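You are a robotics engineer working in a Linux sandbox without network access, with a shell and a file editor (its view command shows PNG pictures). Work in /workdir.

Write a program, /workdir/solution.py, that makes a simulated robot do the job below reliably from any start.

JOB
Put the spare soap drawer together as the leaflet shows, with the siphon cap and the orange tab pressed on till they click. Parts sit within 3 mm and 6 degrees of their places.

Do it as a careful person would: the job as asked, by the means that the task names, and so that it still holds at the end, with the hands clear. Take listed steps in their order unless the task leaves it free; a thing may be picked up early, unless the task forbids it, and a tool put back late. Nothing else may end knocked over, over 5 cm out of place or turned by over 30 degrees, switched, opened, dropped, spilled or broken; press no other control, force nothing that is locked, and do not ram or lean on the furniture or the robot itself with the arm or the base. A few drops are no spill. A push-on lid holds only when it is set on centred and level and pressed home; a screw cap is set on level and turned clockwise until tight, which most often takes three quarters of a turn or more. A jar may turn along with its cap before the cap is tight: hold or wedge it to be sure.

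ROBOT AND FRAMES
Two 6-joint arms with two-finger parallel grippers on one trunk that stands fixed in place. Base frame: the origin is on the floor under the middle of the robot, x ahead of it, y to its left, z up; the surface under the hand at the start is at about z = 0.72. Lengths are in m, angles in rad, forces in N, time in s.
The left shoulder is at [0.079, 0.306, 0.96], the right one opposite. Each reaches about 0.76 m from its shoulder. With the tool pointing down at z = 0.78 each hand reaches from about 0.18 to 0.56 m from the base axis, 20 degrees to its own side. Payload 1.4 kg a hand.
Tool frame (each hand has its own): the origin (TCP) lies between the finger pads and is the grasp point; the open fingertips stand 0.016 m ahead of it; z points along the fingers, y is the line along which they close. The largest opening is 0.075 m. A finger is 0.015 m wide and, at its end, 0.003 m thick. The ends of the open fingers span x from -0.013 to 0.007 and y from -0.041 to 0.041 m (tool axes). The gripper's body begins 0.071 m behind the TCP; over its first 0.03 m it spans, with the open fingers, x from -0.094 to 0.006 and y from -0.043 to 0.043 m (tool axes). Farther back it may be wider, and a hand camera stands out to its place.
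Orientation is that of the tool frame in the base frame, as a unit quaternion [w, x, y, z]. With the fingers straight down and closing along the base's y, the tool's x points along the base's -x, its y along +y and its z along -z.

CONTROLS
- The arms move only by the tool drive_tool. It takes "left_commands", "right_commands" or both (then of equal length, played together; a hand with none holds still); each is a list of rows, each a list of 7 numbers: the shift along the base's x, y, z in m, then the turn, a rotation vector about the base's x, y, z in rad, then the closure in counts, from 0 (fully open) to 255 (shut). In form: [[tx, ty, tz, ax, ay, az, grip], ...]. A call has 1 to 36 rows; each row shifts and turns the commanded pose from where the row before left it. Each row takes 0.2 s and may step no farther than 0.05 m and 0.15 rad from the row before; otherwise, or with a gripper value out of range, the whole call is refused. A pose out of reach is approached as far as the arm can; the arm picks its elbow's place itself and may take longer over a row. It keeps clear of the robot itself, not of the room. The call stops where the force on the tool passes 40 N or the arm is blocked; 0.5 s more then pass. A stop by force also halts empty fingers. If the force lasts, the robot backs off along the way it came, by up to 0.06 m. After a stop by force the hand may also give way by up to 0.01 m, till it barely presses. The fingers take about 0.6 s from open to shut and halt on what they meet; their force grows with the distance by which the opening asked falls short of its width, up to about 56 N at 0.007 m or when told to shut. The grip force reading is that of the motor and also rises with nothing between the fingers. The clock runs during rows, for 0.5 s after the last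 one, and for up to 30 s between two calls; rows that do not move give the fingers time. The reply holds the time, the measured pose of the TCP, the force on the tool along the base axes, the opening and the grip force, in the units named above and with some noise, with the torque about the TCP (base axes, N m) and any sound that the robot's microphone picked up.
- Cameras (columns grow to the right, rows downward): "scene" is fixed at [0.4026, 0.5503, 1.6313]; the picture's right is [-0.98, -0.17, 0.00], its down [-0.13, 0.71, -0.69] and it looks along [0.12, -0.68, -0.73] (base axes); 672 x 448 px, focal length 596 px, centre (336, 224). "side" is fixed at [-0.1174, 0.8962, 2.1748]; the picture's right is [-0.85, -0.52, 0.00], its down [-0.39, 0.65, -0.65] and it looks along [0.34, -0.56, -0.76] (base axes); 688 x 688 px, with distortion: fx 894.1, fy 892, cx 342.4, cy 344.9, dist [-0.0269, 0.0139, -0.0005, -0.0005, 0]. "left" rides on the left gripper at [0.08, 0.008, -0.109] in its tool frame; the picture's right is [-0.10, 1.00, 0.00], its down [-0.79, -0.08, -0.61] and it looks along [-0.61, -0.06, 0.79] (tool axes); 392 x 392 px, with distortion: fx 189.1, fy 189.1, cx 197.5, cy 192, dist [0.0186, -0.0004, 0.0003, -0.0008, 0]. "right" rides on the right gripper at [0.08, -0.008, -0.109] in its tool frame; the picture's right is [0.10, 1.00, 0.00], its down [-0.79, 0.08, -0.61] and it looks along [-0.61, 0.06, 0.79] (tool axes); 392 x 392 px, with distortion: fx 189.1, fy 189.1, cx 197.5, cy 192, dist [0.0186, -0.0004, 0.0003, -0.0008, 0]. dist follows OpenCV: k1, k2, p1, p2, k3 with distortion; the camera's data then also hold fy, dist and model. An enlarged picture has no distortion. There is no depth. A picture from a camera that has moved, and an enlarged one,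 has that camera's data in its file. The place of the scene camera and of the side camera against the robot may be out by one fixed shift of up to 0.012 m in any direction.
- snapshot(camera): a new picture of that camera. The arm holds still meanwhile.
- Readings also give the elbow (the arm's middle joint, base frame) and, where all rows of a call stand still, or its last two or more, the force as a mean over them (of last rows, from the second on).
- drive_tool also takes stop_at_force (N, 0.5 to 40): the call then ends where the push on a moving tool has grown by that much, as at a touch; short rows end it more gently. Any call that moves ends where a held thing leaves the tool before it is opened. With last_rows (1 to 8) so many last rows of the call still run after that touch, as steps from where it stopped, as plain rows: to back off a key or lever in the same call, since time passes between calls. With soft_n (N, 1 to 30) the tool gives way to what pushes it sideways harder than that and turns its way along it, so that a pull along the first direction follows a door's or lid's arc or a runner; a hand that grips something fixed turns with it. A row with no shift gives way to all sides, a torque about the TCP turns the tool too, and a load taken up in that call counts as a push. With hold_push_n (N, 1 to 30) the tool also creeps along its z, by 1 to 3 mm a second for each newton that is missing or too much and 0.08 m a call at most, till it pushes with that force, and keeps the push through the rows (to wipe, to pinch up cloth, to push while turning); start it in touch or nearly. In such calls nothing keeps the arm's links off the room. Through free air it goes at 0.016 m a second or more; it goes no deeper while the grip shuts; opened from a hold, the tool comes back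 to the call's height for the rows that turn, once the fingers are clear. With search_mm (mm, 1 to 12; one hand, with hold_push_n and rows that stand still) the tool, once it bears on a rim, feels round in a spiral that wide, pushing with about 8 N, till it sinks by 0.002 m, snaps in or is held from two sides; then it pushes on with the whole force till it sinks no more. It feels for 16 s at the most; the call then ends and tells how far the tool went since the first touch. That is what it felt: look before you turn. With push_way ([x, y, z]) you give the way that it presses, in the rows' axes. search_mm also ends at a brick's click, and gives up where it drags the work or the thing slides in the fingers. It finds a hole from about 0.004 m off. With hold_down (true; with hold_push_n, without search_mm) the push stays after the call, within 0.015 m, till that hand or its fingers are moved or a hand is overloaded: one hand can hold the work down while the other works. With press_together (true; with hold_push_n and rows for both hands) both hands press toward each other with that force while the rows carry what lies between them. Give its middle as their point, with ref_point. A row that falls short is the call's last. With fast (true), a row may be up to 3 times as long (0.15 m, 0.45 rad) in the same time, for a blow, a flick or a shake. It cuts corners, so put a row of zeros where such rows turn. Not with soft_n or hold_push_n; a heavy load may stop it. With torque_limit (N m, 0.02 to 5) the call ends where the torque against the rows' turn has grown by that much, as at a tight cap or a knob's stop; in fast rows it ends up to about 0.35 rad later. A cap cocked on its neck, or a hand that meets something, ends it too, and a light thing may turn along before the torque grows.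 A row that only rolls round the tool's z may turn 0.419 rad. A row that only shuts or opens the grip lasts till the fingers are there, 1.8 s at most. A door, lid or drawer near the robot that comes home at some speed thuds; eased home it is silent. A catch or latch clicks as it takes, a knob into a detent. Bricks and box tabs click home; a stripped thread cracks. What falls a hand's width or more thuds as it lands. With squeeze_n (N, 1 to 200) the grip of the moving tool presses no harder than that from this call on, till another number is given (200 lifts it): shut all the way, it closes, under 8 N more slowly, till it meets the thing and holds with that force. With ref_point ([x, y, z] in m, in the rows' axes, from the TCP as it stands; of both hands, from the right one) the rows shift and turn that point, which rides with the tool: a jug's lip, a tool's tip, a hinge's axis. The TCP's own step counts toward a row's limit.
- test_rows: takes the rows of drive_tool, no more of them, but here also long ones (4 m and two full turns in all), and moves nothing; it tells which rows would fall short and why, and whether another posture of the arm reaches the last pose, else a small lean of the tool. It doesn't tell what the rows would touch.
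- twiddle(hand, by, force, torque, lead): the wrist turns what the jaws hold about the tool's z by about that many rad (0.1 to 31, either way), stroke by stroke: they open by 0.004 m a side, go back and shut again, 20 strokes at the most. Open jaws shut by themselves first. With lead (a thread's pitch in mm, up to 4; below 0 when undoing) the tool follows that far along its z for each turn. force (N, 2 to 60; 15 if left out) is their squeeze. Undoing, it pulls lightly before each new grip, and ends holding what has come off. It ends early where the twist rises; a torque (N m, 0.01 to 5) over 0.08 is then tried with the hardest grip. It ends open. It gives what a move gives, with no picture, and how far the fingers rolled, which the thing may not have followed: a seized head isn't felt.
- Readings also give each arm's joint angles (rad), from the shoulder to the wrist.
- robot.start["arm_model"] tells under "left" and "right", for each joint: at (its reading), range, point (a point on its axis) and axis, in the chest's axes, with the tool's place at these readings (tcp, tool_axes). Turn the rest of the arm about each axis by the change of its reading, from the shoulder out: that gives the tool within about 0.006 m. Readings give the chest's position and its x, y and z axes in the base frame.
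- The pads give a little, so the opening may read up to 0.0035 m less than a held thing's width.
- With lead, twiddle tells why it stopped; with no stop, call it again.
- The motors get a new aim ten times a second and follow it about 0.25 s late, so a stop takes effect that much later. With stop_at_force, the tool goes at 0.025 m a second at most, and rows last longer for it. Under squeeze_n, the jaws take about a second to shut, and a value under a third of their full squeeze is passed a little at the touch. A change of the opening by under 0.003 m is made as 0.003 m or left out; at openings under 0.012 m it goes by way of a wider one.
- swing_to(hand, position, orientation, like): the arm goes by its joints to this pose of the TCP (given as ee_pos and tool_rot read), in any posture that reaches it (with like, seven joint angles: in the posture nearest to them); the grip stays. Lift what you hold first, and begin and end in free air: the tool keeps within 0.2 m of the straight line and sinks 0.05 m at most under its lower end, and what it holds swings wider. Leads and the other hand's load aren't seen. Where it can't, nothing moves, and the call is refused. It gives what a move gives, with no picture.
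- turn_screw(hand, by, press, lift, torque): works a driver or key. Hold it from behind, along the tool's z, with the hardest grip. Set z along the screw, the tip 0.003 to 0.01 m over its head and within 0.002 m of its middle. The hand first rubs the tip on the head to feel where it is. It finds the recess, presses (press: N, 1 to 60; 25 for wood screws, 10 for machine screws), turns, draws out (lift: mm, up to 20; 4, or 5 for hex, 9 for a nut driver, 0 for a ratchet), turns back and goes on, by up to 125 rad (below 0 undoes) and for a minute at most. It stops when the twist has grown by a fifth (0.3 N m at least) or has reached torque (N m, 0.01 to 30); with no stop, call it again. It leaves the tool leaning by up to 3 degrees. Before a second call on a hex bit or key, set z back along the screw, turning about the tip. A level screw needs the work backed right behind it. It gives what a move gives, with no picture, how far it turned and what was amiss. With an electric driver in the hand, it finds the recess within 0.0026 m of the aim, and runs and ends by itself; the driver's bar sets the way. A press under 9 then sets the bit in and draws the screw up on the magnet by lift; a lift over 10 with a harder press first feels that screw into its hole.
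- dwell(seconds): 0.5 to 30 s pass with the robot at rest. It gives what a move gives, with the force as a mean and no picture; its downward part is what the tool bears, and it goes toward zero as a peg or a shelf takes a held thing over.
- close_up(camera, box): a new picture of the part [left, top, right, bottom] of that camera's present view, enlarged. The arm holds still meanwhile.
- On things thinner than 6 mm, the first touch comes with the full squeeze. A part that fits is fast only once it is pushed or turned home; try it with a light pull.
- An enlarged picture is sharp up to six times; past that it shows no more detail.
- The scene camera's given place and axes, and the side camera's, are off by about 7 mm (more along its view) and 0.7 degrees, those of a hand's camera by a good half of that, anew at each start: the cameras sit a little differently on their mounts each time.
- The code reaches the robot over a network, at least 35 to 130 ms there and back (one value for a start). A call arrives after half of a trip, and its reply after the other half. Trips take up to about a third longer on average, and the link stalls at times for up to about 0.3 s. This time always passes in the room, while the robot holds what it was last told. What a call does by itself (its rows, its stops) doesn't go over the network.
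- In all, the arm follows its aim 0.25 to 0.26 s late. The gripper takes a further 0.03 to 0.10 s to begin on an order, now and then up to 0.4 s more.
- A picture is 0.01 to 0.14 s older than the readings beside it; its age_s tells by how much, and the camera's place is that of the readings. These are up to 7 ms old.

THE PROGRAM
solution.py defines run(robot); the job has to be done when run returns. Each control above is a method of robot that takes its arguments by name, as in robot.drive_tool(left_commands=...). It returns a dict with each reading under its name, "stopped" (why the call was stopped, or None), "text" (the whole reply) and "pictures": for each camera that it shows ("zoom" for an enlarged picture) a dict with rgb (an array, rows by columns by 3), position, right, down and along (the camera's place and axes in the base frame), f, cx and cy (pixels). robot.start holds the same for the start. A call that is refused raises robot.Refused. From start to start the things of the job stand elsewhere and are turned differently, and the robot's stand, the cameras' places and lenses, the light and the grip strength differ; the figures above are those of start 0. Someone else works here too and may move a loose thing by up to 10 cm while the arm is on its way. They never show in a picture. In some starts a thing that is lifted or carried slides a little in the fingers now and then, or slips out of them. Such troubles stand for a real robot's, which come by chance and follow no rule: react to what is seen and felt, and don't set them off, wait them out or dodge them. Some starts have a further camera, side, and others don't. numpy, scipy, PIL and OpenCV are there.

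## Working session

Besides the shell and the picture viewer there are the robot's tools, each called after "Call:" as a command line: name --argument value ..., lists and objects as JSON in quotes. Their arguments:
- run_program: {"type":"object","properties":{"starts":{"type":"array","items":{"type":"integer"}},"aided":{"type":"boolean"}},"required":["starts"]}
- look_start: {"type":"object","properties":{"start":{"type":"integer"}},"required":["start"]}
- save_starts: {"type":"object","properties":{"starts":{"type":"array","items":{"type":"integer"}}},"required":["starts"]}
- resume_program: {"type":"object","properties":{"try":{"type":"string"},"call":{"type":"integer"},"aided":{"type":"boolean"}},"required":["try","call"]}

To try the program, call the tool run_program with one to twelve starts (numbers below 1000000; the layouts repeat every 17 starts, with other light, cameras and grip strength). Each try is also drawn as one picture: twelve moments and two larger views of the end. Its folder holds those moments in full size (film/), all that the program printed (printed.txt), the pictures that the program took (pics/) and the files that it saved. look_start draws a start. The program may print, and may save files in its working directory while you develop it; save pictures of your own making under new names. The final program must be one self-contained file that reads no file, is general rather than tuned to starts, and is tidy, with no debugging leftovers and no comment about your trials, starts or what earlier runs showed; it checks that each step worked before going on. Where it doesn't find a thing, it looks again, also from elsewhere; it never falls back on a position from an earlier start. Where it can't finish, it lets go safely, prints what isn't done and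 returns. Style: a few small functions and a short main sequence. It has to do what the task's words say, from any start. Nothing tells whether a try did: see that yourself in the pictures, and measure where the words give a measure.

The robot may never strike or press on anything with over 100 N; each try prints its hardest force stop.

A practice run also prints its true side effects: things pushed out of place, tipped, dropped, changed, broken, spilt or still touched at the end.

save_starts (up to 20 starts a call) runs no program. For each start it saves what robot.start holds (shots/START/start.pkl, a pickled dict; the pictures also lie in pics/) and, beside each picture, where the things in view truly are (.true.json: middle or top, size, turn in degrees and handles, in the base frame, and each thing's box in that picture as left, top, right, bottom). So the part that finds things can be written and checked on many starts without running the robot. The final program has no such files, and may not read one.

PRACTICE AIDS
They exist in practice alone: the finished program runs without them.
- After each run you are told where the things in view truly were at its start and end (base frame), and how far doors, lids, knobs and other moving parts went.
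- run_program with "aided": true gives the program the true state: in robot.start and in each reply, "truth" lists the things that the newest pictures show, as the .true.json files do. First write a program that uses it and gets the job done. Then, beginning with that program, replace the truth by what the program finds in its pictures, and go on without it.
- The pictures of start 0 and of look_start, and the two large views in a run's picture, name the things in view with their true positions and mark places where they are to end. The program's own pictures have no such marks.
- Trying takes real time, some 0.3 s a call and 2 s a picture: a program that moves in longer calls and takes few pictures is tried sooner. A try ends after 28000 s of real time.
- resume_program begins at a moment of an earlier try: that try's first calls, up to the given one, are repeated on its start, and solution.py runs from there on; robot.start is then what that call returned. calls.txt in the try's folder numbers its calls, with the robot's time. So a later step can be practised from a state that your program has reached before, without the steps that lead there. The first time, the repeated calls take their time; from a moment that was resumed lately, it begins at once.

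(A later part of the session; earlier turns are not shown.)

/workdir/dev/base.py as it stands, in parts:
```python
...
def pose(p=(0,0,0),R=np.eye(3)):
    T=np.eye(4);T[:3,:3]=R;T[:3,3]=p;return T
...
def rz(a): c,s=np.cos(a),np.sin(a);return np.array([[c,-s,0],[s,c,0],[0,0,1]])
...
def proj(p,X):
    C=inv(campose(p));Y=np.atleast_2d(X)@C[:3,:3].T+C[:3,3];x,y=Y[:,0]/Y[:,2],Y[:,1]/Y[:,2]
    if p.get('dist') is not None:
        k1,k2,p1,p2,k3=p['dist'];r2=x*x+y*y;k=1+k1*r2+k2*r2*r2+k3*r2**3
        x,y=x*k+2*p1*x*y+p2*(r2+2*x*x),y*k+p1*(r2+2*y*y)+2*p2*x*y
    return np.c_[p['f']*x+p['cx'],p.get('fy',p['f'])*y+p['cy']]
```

Call:
run_program --starts '[2,3,5,12,14,16]' --aided true

```text
start 2: the program ran to its end; ended at 2 s after 16 calls; force stops 0; side effects: none; picture: runs/004_start2/film.png
truly, at the start (base frame, m): liquid gate middle [0.456, 0.194, 0.759], turned -11.0 degrees; powder sieve middle [0.657, 0.25, 0.76], turned 99.0 degrees; softener cup middle [0.528, -0.263, 0.757], turned -5.0 degrees; softener grid middle [0.38, -0.42, 0.74], turned -88.0 degrees; drawer front panel middle [0.616, 0.077, 0.763], turned -176.0 degrees; siphon cap middle [0.467, -0.193, 0.737], turned 63.0 degrees; release tab middle [0.335, -0.158, 0.736], turned 93.0 degrees; soap drawer board middle [0.521, -0.043, 0.732], turned -101.0 degrees; soap drawer body middle [0.58, -0.055, 0.758], turned -101.0 degrees
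truly, at the end (base frame, m): liquid gate middle [0.456, 0.194, 0.759], turned -11.0 degrees; powder sieve middle [0.657, 0.25, 0.76], turned 99.0 degrees; softener cup middle [0.528, -0.263, 0.757], turned -5.0 degrees; softener grid middle [0.38, -0.42, 0.74], turned -88.0 degrees; drawer front panel middle [0.616, 0.077, 0.763], turned -176.0 degrees; siphon cap middle [0.467, -0.193, 0.737], turned 63.0 degrees; release tab middle [0.335, -0.158, 0.736], turned 93.0 degrees; soap drawer board middle [0.521, -0.043, 0.732], turned -101.0 degrees; soap drawer body middle [0.58, -0.055, 0.758], turned -101.0 degrees
dict_keys(['liquid gate', 'powder sieve', 'softener cup', 'softener grid', 'drawer front panel', 'siphon cap', 'release tab', 'soap drawer board', 'soap drawer body'])

start 3: the program ran to its end; ended at 1 s after 16 calls; force stops 0; side effects: none; picture: runs/004_start3/film.png
truly, at the start (base frame, m): liquid gate middle [0.339, 0.218, 0.759], turned 3.0 degrees; powder sieve middle [0.275, 0.325, 0.76], turned -174.0 degrees; softener cup middle [0.429, -0.156, 0.757], turned 32.0 degrees; softener grid middle [0.323, -0.337, 0.736], turned 96.0 degrees; drawer front panel middle [0.471, 0.258, 0.763], turned 78.0 degrees; siphon cap middle [0.44, -0.368, 0.737], turned 20.0 degrees; release tab middle [0.33, -0.089, 0.736], turned 159.0 degrees; soap drawer board middle [0.46, 0.004, 0.732], turned -87.0 degrees; soap drawer body middle [0.52, 0.007, 0.758], turned -87.0 degrees
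truly, at the end (base frame, m): liquid gate middle [0.339, 0.218, 0.759], turned 3.0 degrees; powder sieve middle [0.275, 0.325, 0.76], turned -174.0 degrees; softener cup middle [0.429, -0.156, 0.757], turned 32.0 degrees; softener grid middle [0.323, -0.337, 0.736], turned 96.0 degrees; drawer front panel middle [0.471, 0.258, 0.763], turned 78.0 degrees; siphon cap middle [0.44, -0.368, 0.737], turned 20.0 degrees; release tab middle [0.33, -0.089, 0.736], turned 159.0 degrees; soap drawer board middle [0.46, 0.004, 0.732], turned -87.0 degrees; soap drawer body middle [0.52, 0.007, 0.758], turned -87.0 degrees
dict_keys(['liquid gate', 'powder sieve', 'softener cup', 'softener grid', 'drawer front panel', 'siphon cap', 'release tab', 'soap drawer board', 'soap drawer body'])

start 5: the program ran to its end; ended at 2 s after 16 calls; force stops 0; side effects: none; picture: runs/004_start5/film.png
truly, at the start (base frame, m): liquid gate middle [0.459, 0.148, 0.759], turned 13.0 degrees; powder sieve middle [0.506, 0.03, 0.76], turned -54.0 degrees; softener cup middle [0.454, -0.052, 0.757], turned -169.0 degrees; softener grid middle [0.541, -0.409, 0.74], turned 154.0 degrees; drawer front panel middle [0.541, 0.238, 0.763], turned -77.0 degrees; siphon cap middle [0.744, -0.268, 0.737], turned 51.0 degrees; release tab middle [0.617, -0.16, 0.736], turned 64.0 degrees
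truly, at the end (base frame, m): liquid gate middle [0.459, 0.148, 0.759], turned 13.0 degrees; powder sieve middle [0.506, 0.03, 0.76], turned -54.0 degrees; softener cup middle [0.454, -0.052, 0.757], turned -169.0 degrees; softener grid middle [0.541, -0.409, 0.74], turned 154.0 degrees; drawer front panel middle [0.541, 0.238, 0.763], turned -77.0 degrees; siphon cap middle [0.744, -0.268, 0.737], turned 51.0 degrees; release tab middle [0.617, -0.16, 0.736], turned 64.0 degrees
dict_keys(['liquid gate', 'powder sieve', 'softener cup', 'softener grid', 'drawer front panel', 'siphon cap', 'release tab'])

start 12: the program ran to its end; ended at 1 s after 16 calls; force stops 0; side effects: none; picture: runs/004_start12/film.png
truly, at the start (base frame, m): liquid gate middle [0.366, 0.251, 0.759], turned 3.0 degrees; powder sieve middle [0.327, 0.352, 0.76], turned -144.0 degrees; softener cup middle [0.542, -0.142, 0.757], turned 76.0 degrees; softener grid middle [0.524, -0.31, 0.74], turned -162.0 degrees; drawer front panel middle [0.51, 0.352, 0.763], turned 106.0 degrees; siphon cap middle [0.359, -0.04, 0.737], turned 93.0 degrees; release tab middle [0.31, 0.057, 0.734], turned 91.0 degrees; soap drawer board middle [0.487, 0.037, 0.732], turned -87.0 degrees; soap drawer body middle [0.547, 0.04, 0.758], turned -87.0 degrees
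truly, at the end (base frame, m): liquid gate middle [0.366, 0.251, 0.759], turned 3.0 degrees; powder sieve middle [0.327, 0.352, 0.76], turned -144.0 degrees; softener cup middle [0.542, -0.142, 0.757], turned 76.0 degrees; softener grid middle [0.524, -0.31, 0.74], turned -162.0 degrees; drawer front panel middle [0.51, 0.352, 0.763], turned 106.0 degrees; siphon cap middle [0.359, -0.04, 0.737], turned 93.0 degrees; release tab middle [0.31, 0.057, 0.734], turned 91.0 degrees; soap drawer board middle [0.487, 0.037, 0.732], turned -87.0 degrees; soap drawer body middle [0.547, 0.04, 0.758], turned -87.0 degrees
dict_keys(['liquid gate', 'powder sieve', 'softener cup', 'softener grid', 'drawer front panel', 'siphon cap', 'release tab', 'soap drawer board', 'soap drawer body'])

start 14: the program ran to its end; ended at 2 s after 16 calls; force stops 0; side effects: none; picture: runs/004_start14/film.png
truly, at the start (base frame, m): liquid gate middle [0.497, 0.073, 0.759], turned -4.0 degrees; powder sieve middle [0.455, -0.045, 0.76], turned 117.0 degrees; softener cup middle [0.577, -0.447, 0.757], turned -98.0 degrees; softener grid middle [0.594, -0.378, 0.74], turned 86.0 degrees; drawer front panel middle [0.517, 0.219, 0.763], turned -165.0 degrees; siphon cap middle [0.628, -0.323, 0.737], turned 24.0 degrees; release tab middle [0.399, -0.372, 0.734], turned -124.0 degrees
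truly, at the end (base frame, m): liquid gate middle [0.497, 0.073, 0.759], turned -4.0 degrees; powder sieve middle [0.455, -0.045, 0.76], turned 117.0 degrees; softener cup middle [0.577, -0.447, 0.757], turned -98.0 degrees; softener grid middle [0.594, -0.378, 0.74], turned 86.0 degrees; drawer front panel middle [0.517, 0.219, 0.763], turned -165.0 degrees; siphon cap middle [0.628, -0.323, 0.737], turned 24.0 degrees; release tab middle [0.399, -0.372, 0.734], turned -124.0 degrees
dict_keys(['liquid gate', 'powder sieve', 'softener cup', 'softener grid', 'drawer front panel', 'siphon cap', 'release tab'])

start 16: the program ran to its end; ended at 2 s after 16 calls; force stops 0; side effects: none; picture: runs/004_start16/film.png
truly, at the start (base frame, m): liquid gate middle [0.383, 0.269, 0.759], turned -4.0 degrees; powder sieve middle [0.41, 0.351, 0.76], turned -56.0 degrees; softener cup middle [0.502, -0.182, 0.757], turned -17.0 degrees; softener grid middle [0.389, -0.347, 0.737], turned 155.0 degrees; drawer front panel middle [0.435, 0.207, 0.763], turned 173.0 degrees; siphon cap middle [0.393, -0.076, 0.737], turned 5.0 degrees; release tab middle [0.292, -0.062, 0.734], turned 90.0 degrees; soap drawer board middle [0.477, 0.042, 0.732], turned -94.0 degrees; soap drawer body middle [0.537, 0.038, 0.758], turned -94.0 degrees
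truly, at the end (base frame, m): liquid gate middle [0.383, 0.269, 0.759], turned -4.0 degrees; powder sieve middle [0.41, 0.351, 0.76], turned -56.0 degrees; softener cup middle [0.502, -0.182, 0.757], turned -17.0 degrees; softener grid middle [0.389, -0.347, 0.737], turned 155.0 degrees; drawer front panel middle [0.435, 0.207, 0.763], turned 173.0 degrees; siphon cap middle [0.393, -0.076, 0.737], turned 5.0 degrees; release tab middle [0.292, -0.062, 0.734], turned 90.0 degrees; soap drawer board middle [0.477, 0.042, 0.732], turned -94.0 degrees; soap drawer body middle [0.537, 0.038, 0.758], turned -94.0 degrees
dict_keys(['liquid gate', 'powder sieve', 'softener cup', 'softener grid', 'drawer front panel', 'siphon cap', 'release tab', 'soap drawer board', 'soap drawer body'])
```

```bash
cd /workdir; cat > dev/zl.py <<'E'
import sys; sys.path.insert(0,'/workdir/dev')
from base import *
import glob
Z=[]
for s in [2,3,5,12,14,16]:
    th,out=pickle.load(open(f'/workdir/runs/004_start{s}/zooms.pkl','rb'))
    th={k.split()[-1]:t for k,t in th.items()}
    for cam,k,z in out: Z.append((s,cam,k,z,th))
def montage(ims,name,n=3,w=None):
    h=max(i.shape[0] for i in ims);w=max(i.shape[1] for i in ims);m=(len(ims)+n-1)//n
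    M=np.zeros((h*m,w*n,3),np.uint8)
    for j,i in enumerate(ims): M[j//n*h:j//n*h+i.shape[0],j%n*w:j%n*w+i.shape[1]]=i
    cv2.imwrite(name,M[...,::-1])
def crop(z,c,size,out=400):
    u=proj(z,c)[0];s=size*z['f']/np.linalg.norm(np.array(c)-z['position'])/out
    A=np.array([[s,0,u[0]-s*out/2],[0,s,u[1]-s*out/2]])
    return cv2.warpAffine(z['rgb'],A,(out,out),flags=cv2.INTER_CUBIC|cv2.WARP_INVERSE_MAP)
E
python3 - <<'E'
import sys; sys.path.insert(0,'/workdir/dev')
from zl import *
montage([z['rgb'] for s,cam,k,z,th in Z if k=='body' and cam=='side' and s in(3,5,14,12)],'m1.png',2)
def g(i): return (255*(i/255.)**.7).astype(np.uint8)
montage([g(crop(z,th[k]['centre'],.12,380)) for s,cam,k,z,th in Z if k=='sieve'],'m2.png',4)
E
```

```text
(no output)
```

View /workdir/m1.png

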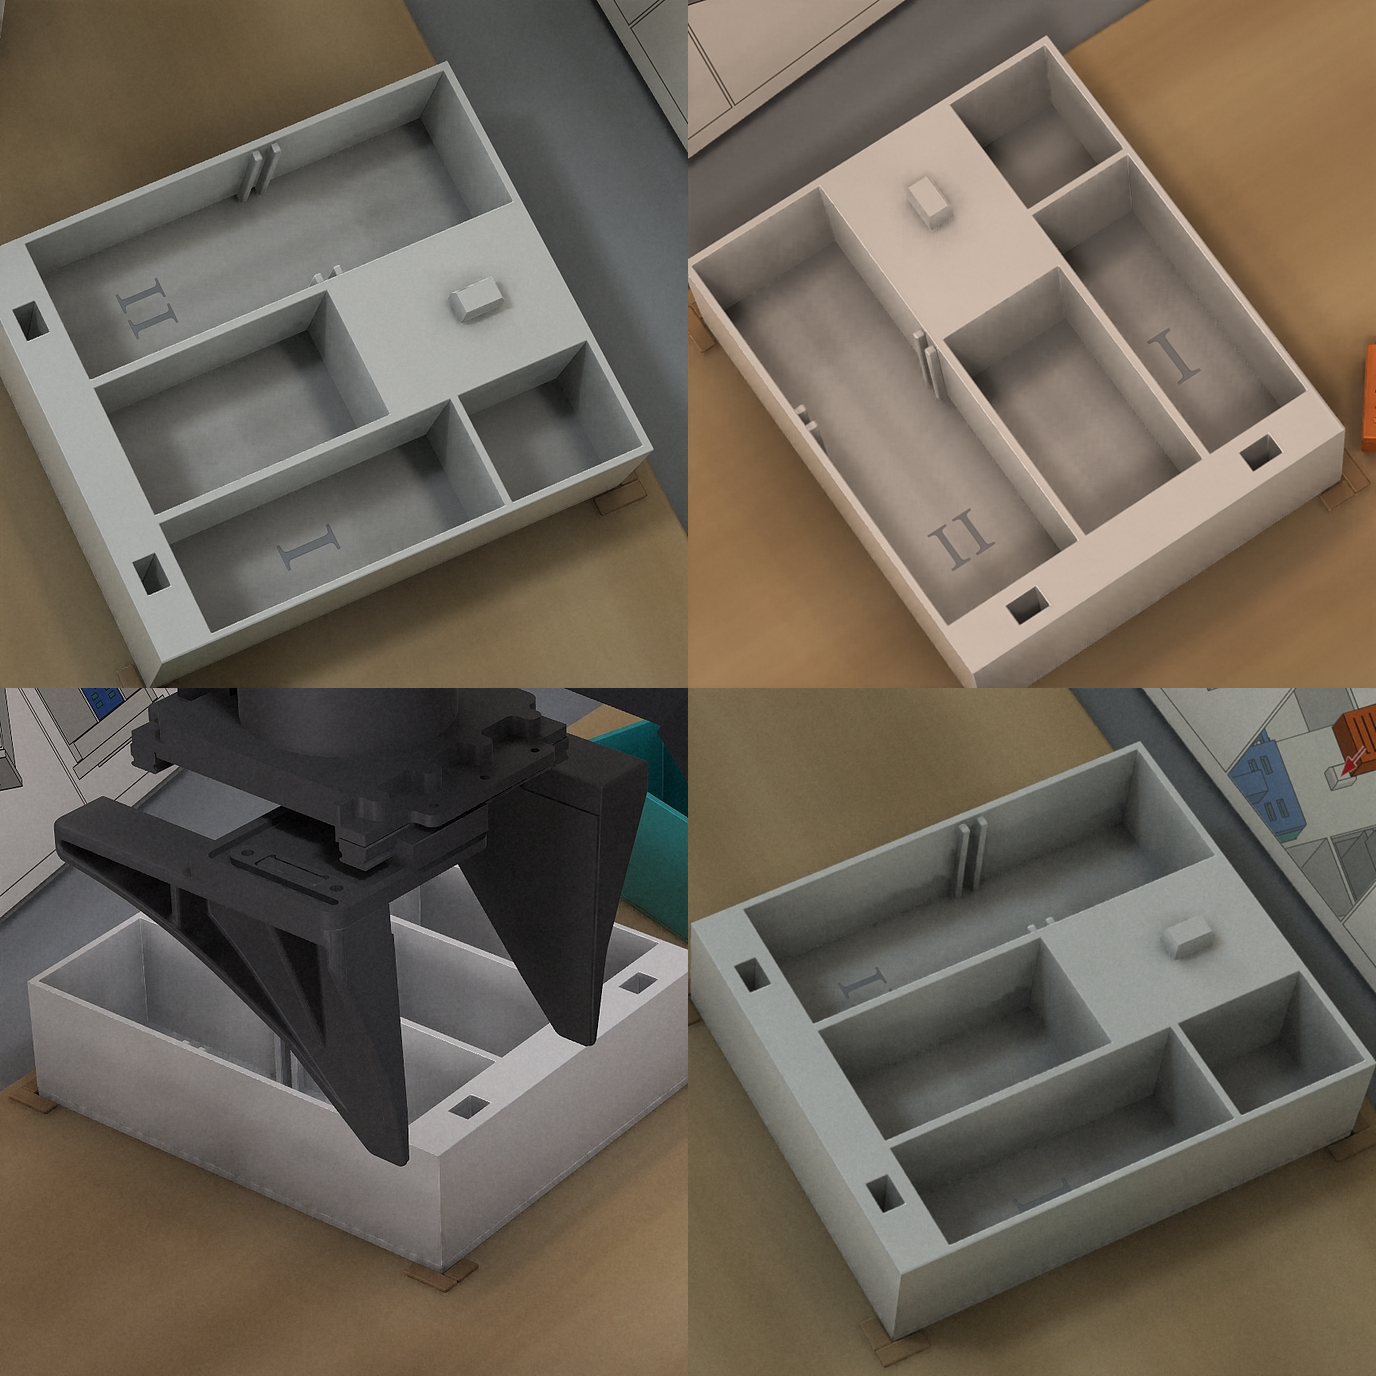

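View /workdir/m2.png

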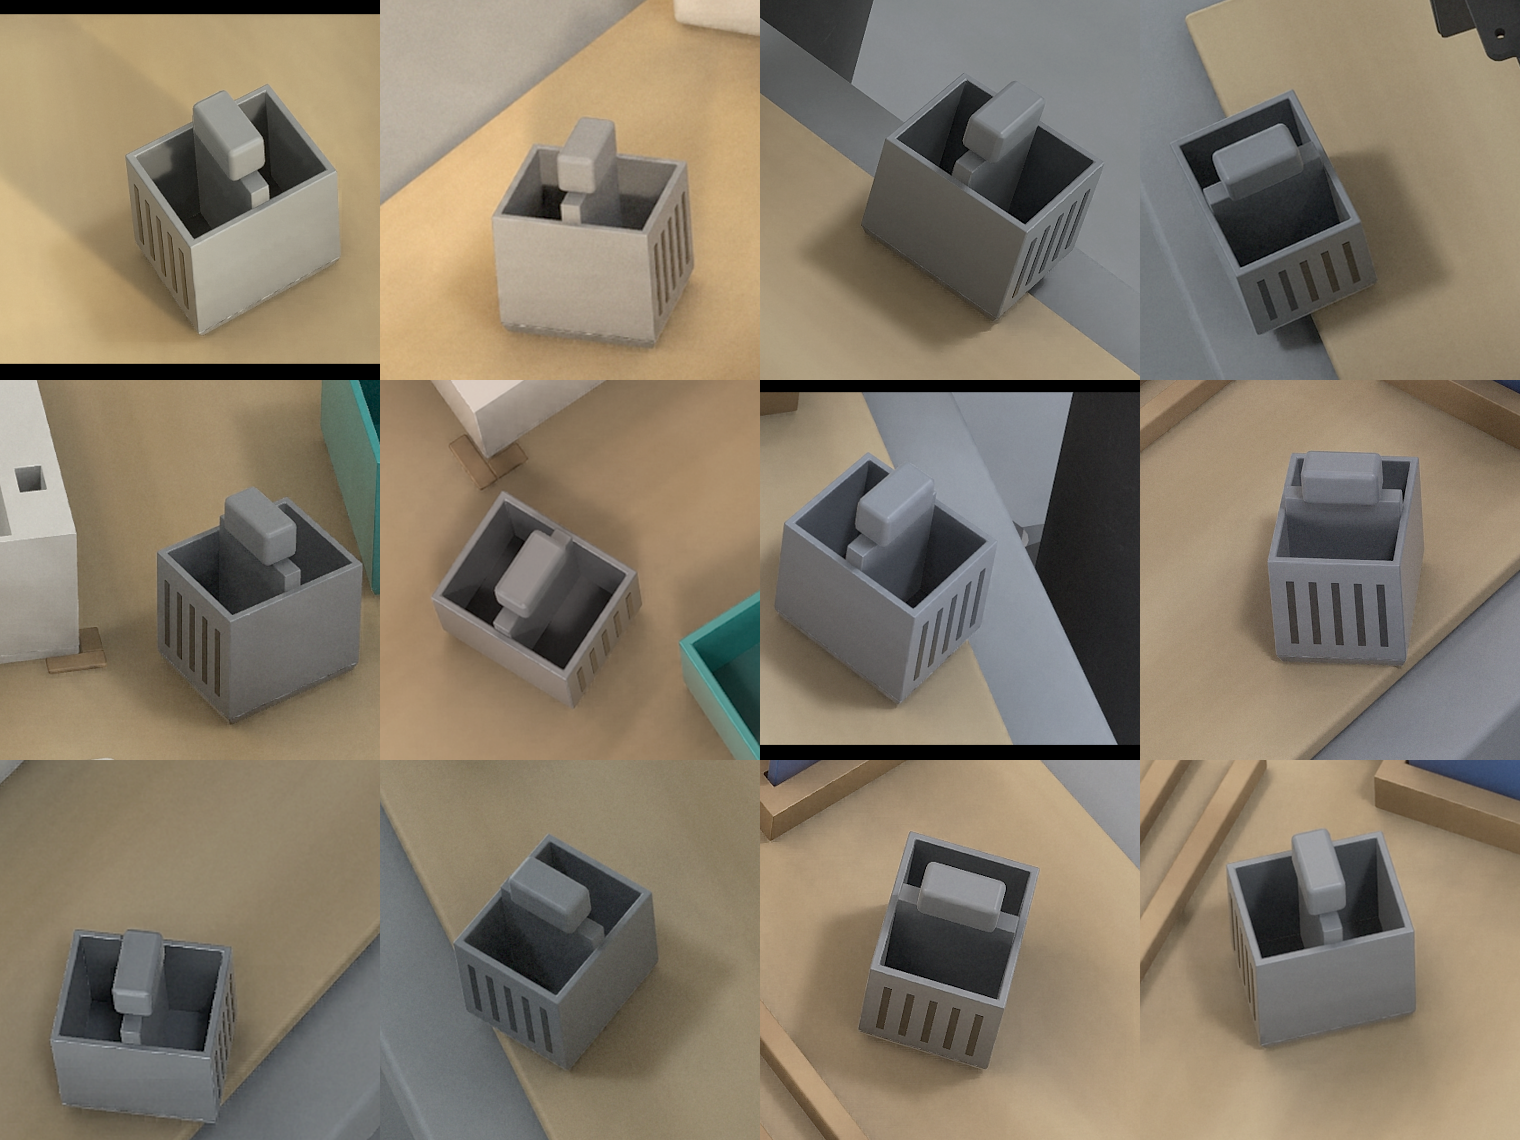

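```bash
cd /workdir; python3 - <<'E'
import sys; sys.path.insert(0,'/workdir/dev')
from zl import *
def g(i): return (255*(i/255.)**.7).astype(np.uint8)
def sel(k,size,pick,out=380): return [g(crop(z,th[k]['centre'],size,out)) for j,(s,cam,kk,z,th) in enumerate([a for a in Z if a[2]==k]) if j in pick]
montage(sel('cup',.13,[0,3,5,9])+sel('grid',.12,[0,3,5,9])+sel('gate',.11,[0,3,7,10]),'m1.png',4)
montage(sel('cap',.085,[2,3,4,5,6,8,10,11],300)+sel('tab',.085,[2,3,6,7,8,9,10,11],300),'m2.png',4)
montage(sel('panel',.22,[0,1,2,5,6,7],560),'m3.png',3)
E
```

```text
(no output)
```

View /workdir/m1.png

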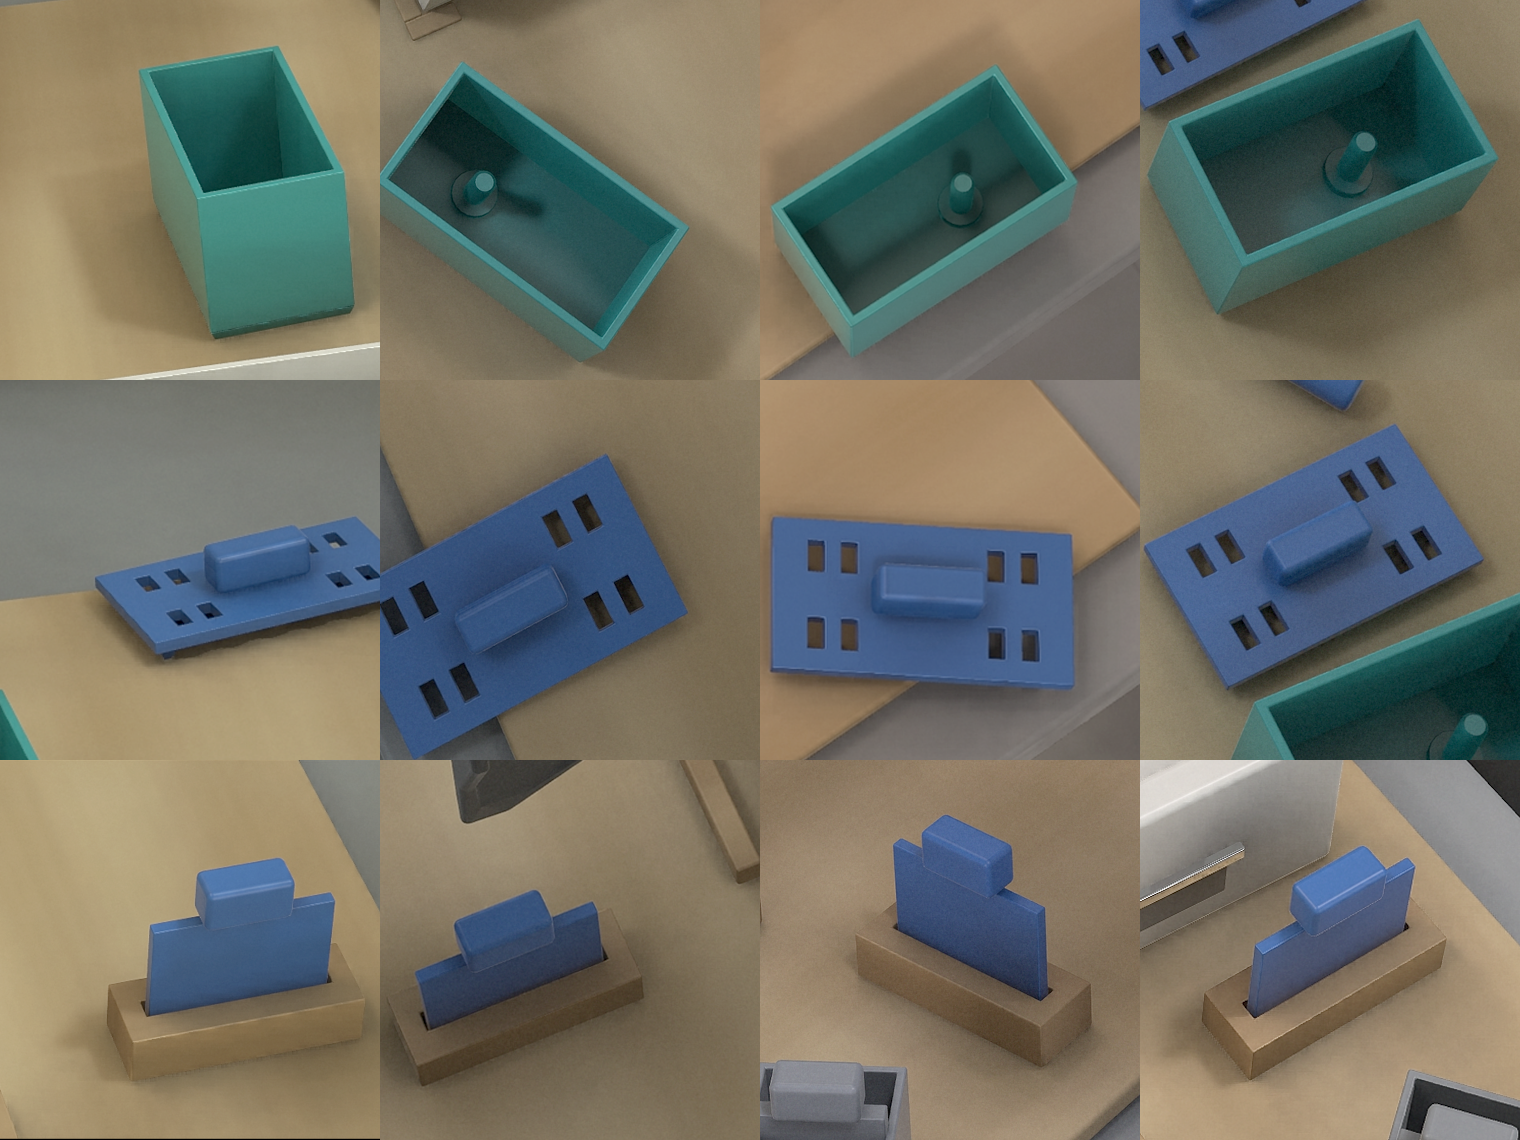

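View /workdir/m2.png

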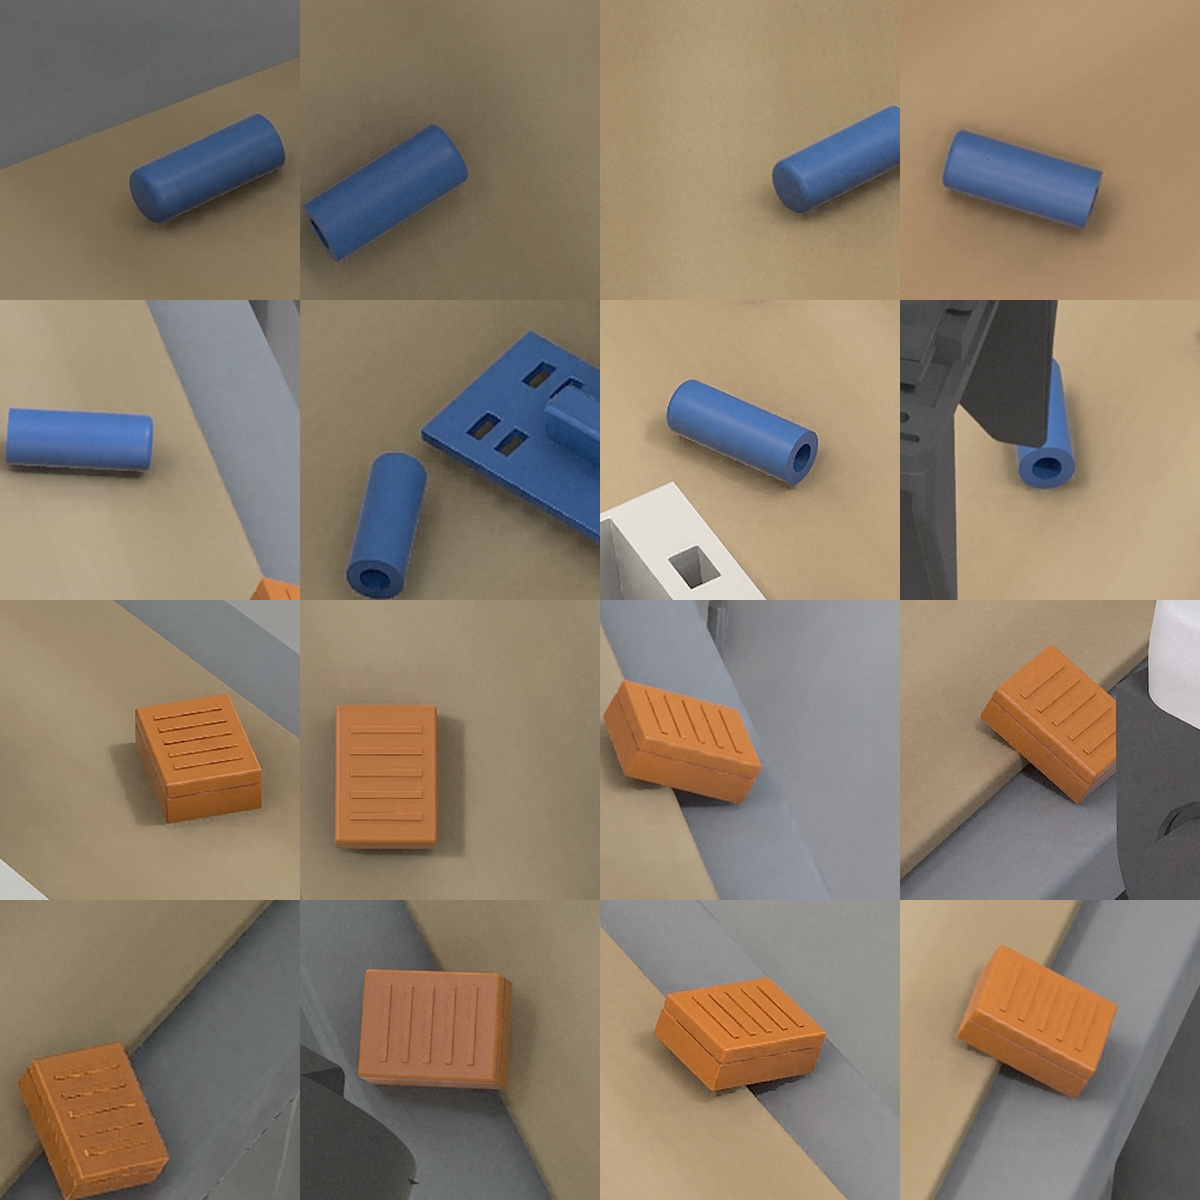

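View /workdir/m3.png

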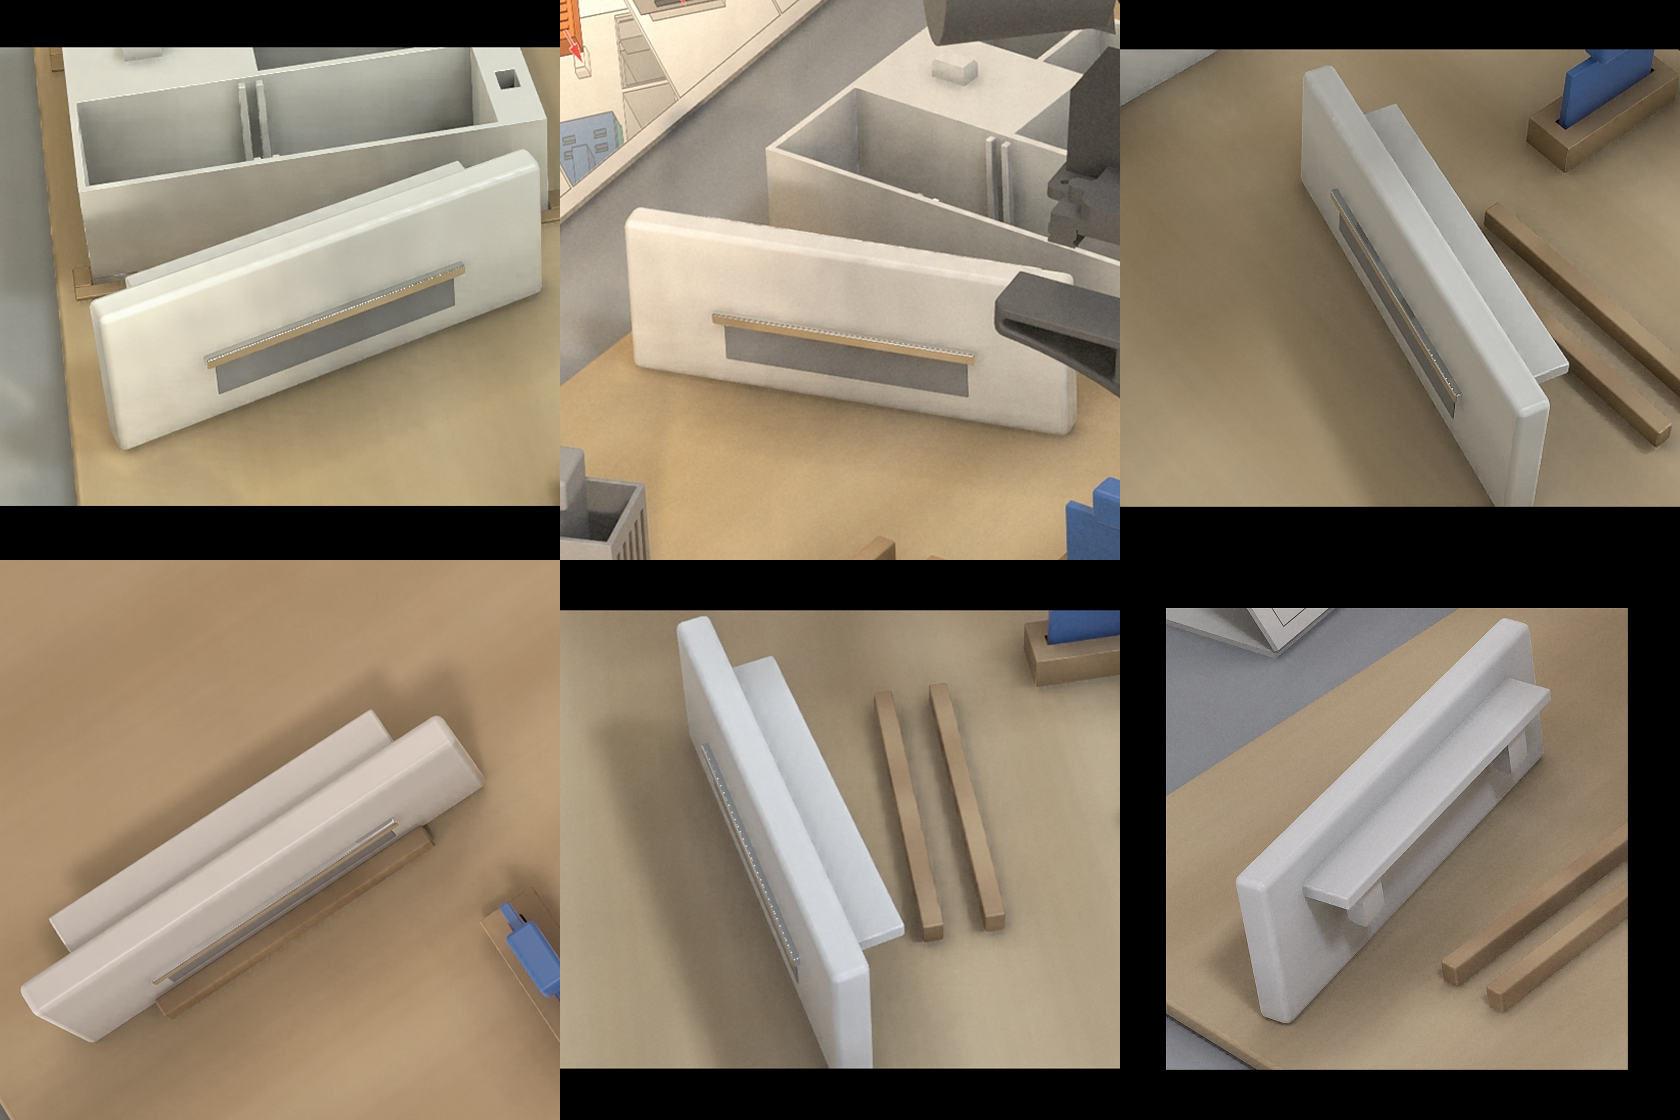

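```bash
cd /workdir; cat >> dev/zl.py <<'E'
def get(s,cam,k): return [(z,th) for a,b,c,z,th in Z if (a,b,c)==(s,cam,k)][0]
def gam(i): return (255*(i/255.)**.7).astype(np.uint8)
def ortho(z,T,o,ex,ey,xr,yr,sc=5,grid=10):
    xs=np.arange(xr[0]*sc,xr[1]*sc)/sc;ys=np.arange(yr[1]*sc,yr[0]*sc,-1)/sc
    X,Y=np.meshgrid(xs,ys);P=(np.array(o)+X[...,None]*ex+Y[...,None]*ey).reshape(-1,3)/1000
    u=(proj(z,P@T[:3,:3].T+T[:3,3])-.5).reshape(*X.shape,2).astype(np.float32)
    im=gam(cv2.remap(z['rgb'],u[...,0],u[...,1],cv2.INTER_CUBIC))
    for x in range(xr[0]//grid*grid,xr[1],grid):
        for y in range(yr[0]//grid*grid,yr[1],grid):
            cv2.circle(im,(int((x-xr[0])*sc),int((yr[1]-y)*sc)),1,(255,0,0) if x and y else (255,255,0),-1)
    return im
E
python3 - <<'E'
import sys; sys.path.insert(0,'/workdir/dev')
from zl import *
from scipy.optimize import least_squares
ims=[]
for s,U,X in [(5,[(2,258),(357,37),(656,428),(655,481)],[(-80,95,50),(80,95,50),(80,-95,50),(80,-95,0)]),(3,[(447,61),(653,448),(163,661)],[(-80,95,50),(80,95,50),(80,-95,50)])]:
    z,th=get(s,'side','body');g=th['gate'];a=np.radians(g['yaw']);B=np.array(g['centre'])+rz(a)@[.171,-.219,-.03]
    X=np.array(X)/1000
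    f=lambda x:(proj(z,X@rz(x[3]).T+x[:3])-U).ravel()
    r=least_squares(f,np.r_[B,a-np.pi/2]);print(r.x,B,r.fun)
    ims.append(ortho(z,pose(r.x[:3],rz(r.x[3])),[0,0,50],[1,0,0],[0,1,0],(-90,90),(-100,100)))
montage(ims,'m1.png',2)
import json
def ld(n):
    p=json.load(open(n+'.json'));p['rgb']=cv2.imread(n+'.png')[...,::-1];return p
a=ld('runs/002_start4/pics/004_zoom')['rgb'];b=ld('runs/002_start4/pics/006_zoom')['rgb']
montage([gam(cv2.resize(a[80:320,190:480],None,fx=2.4,fy=2.4,interpolation=cv2.INTER_CUBIC)),gam(cv2.resize(b[130:390,230:520],None,fx=2.4,fy=2.4,interpolation=cv2.INTER_CUBIC))],'m2.png',2)
E
```

```text
[ 0.6728 -0.0191  0.7229 -1.357 ] [ 0.6749 -0.0269  0.729 ] [-3.1107  3.4792  5.9061 -0.9509 -0.1202  0.2894 -2.6297 -2.9198]
[ 0.503   0.0062  0.7283 -1.5254] [0.5212 0.0082 0.729 ] [ 0.3192 -0.2533 -0.4833 -0.0138  0.1726  0.2522]
```

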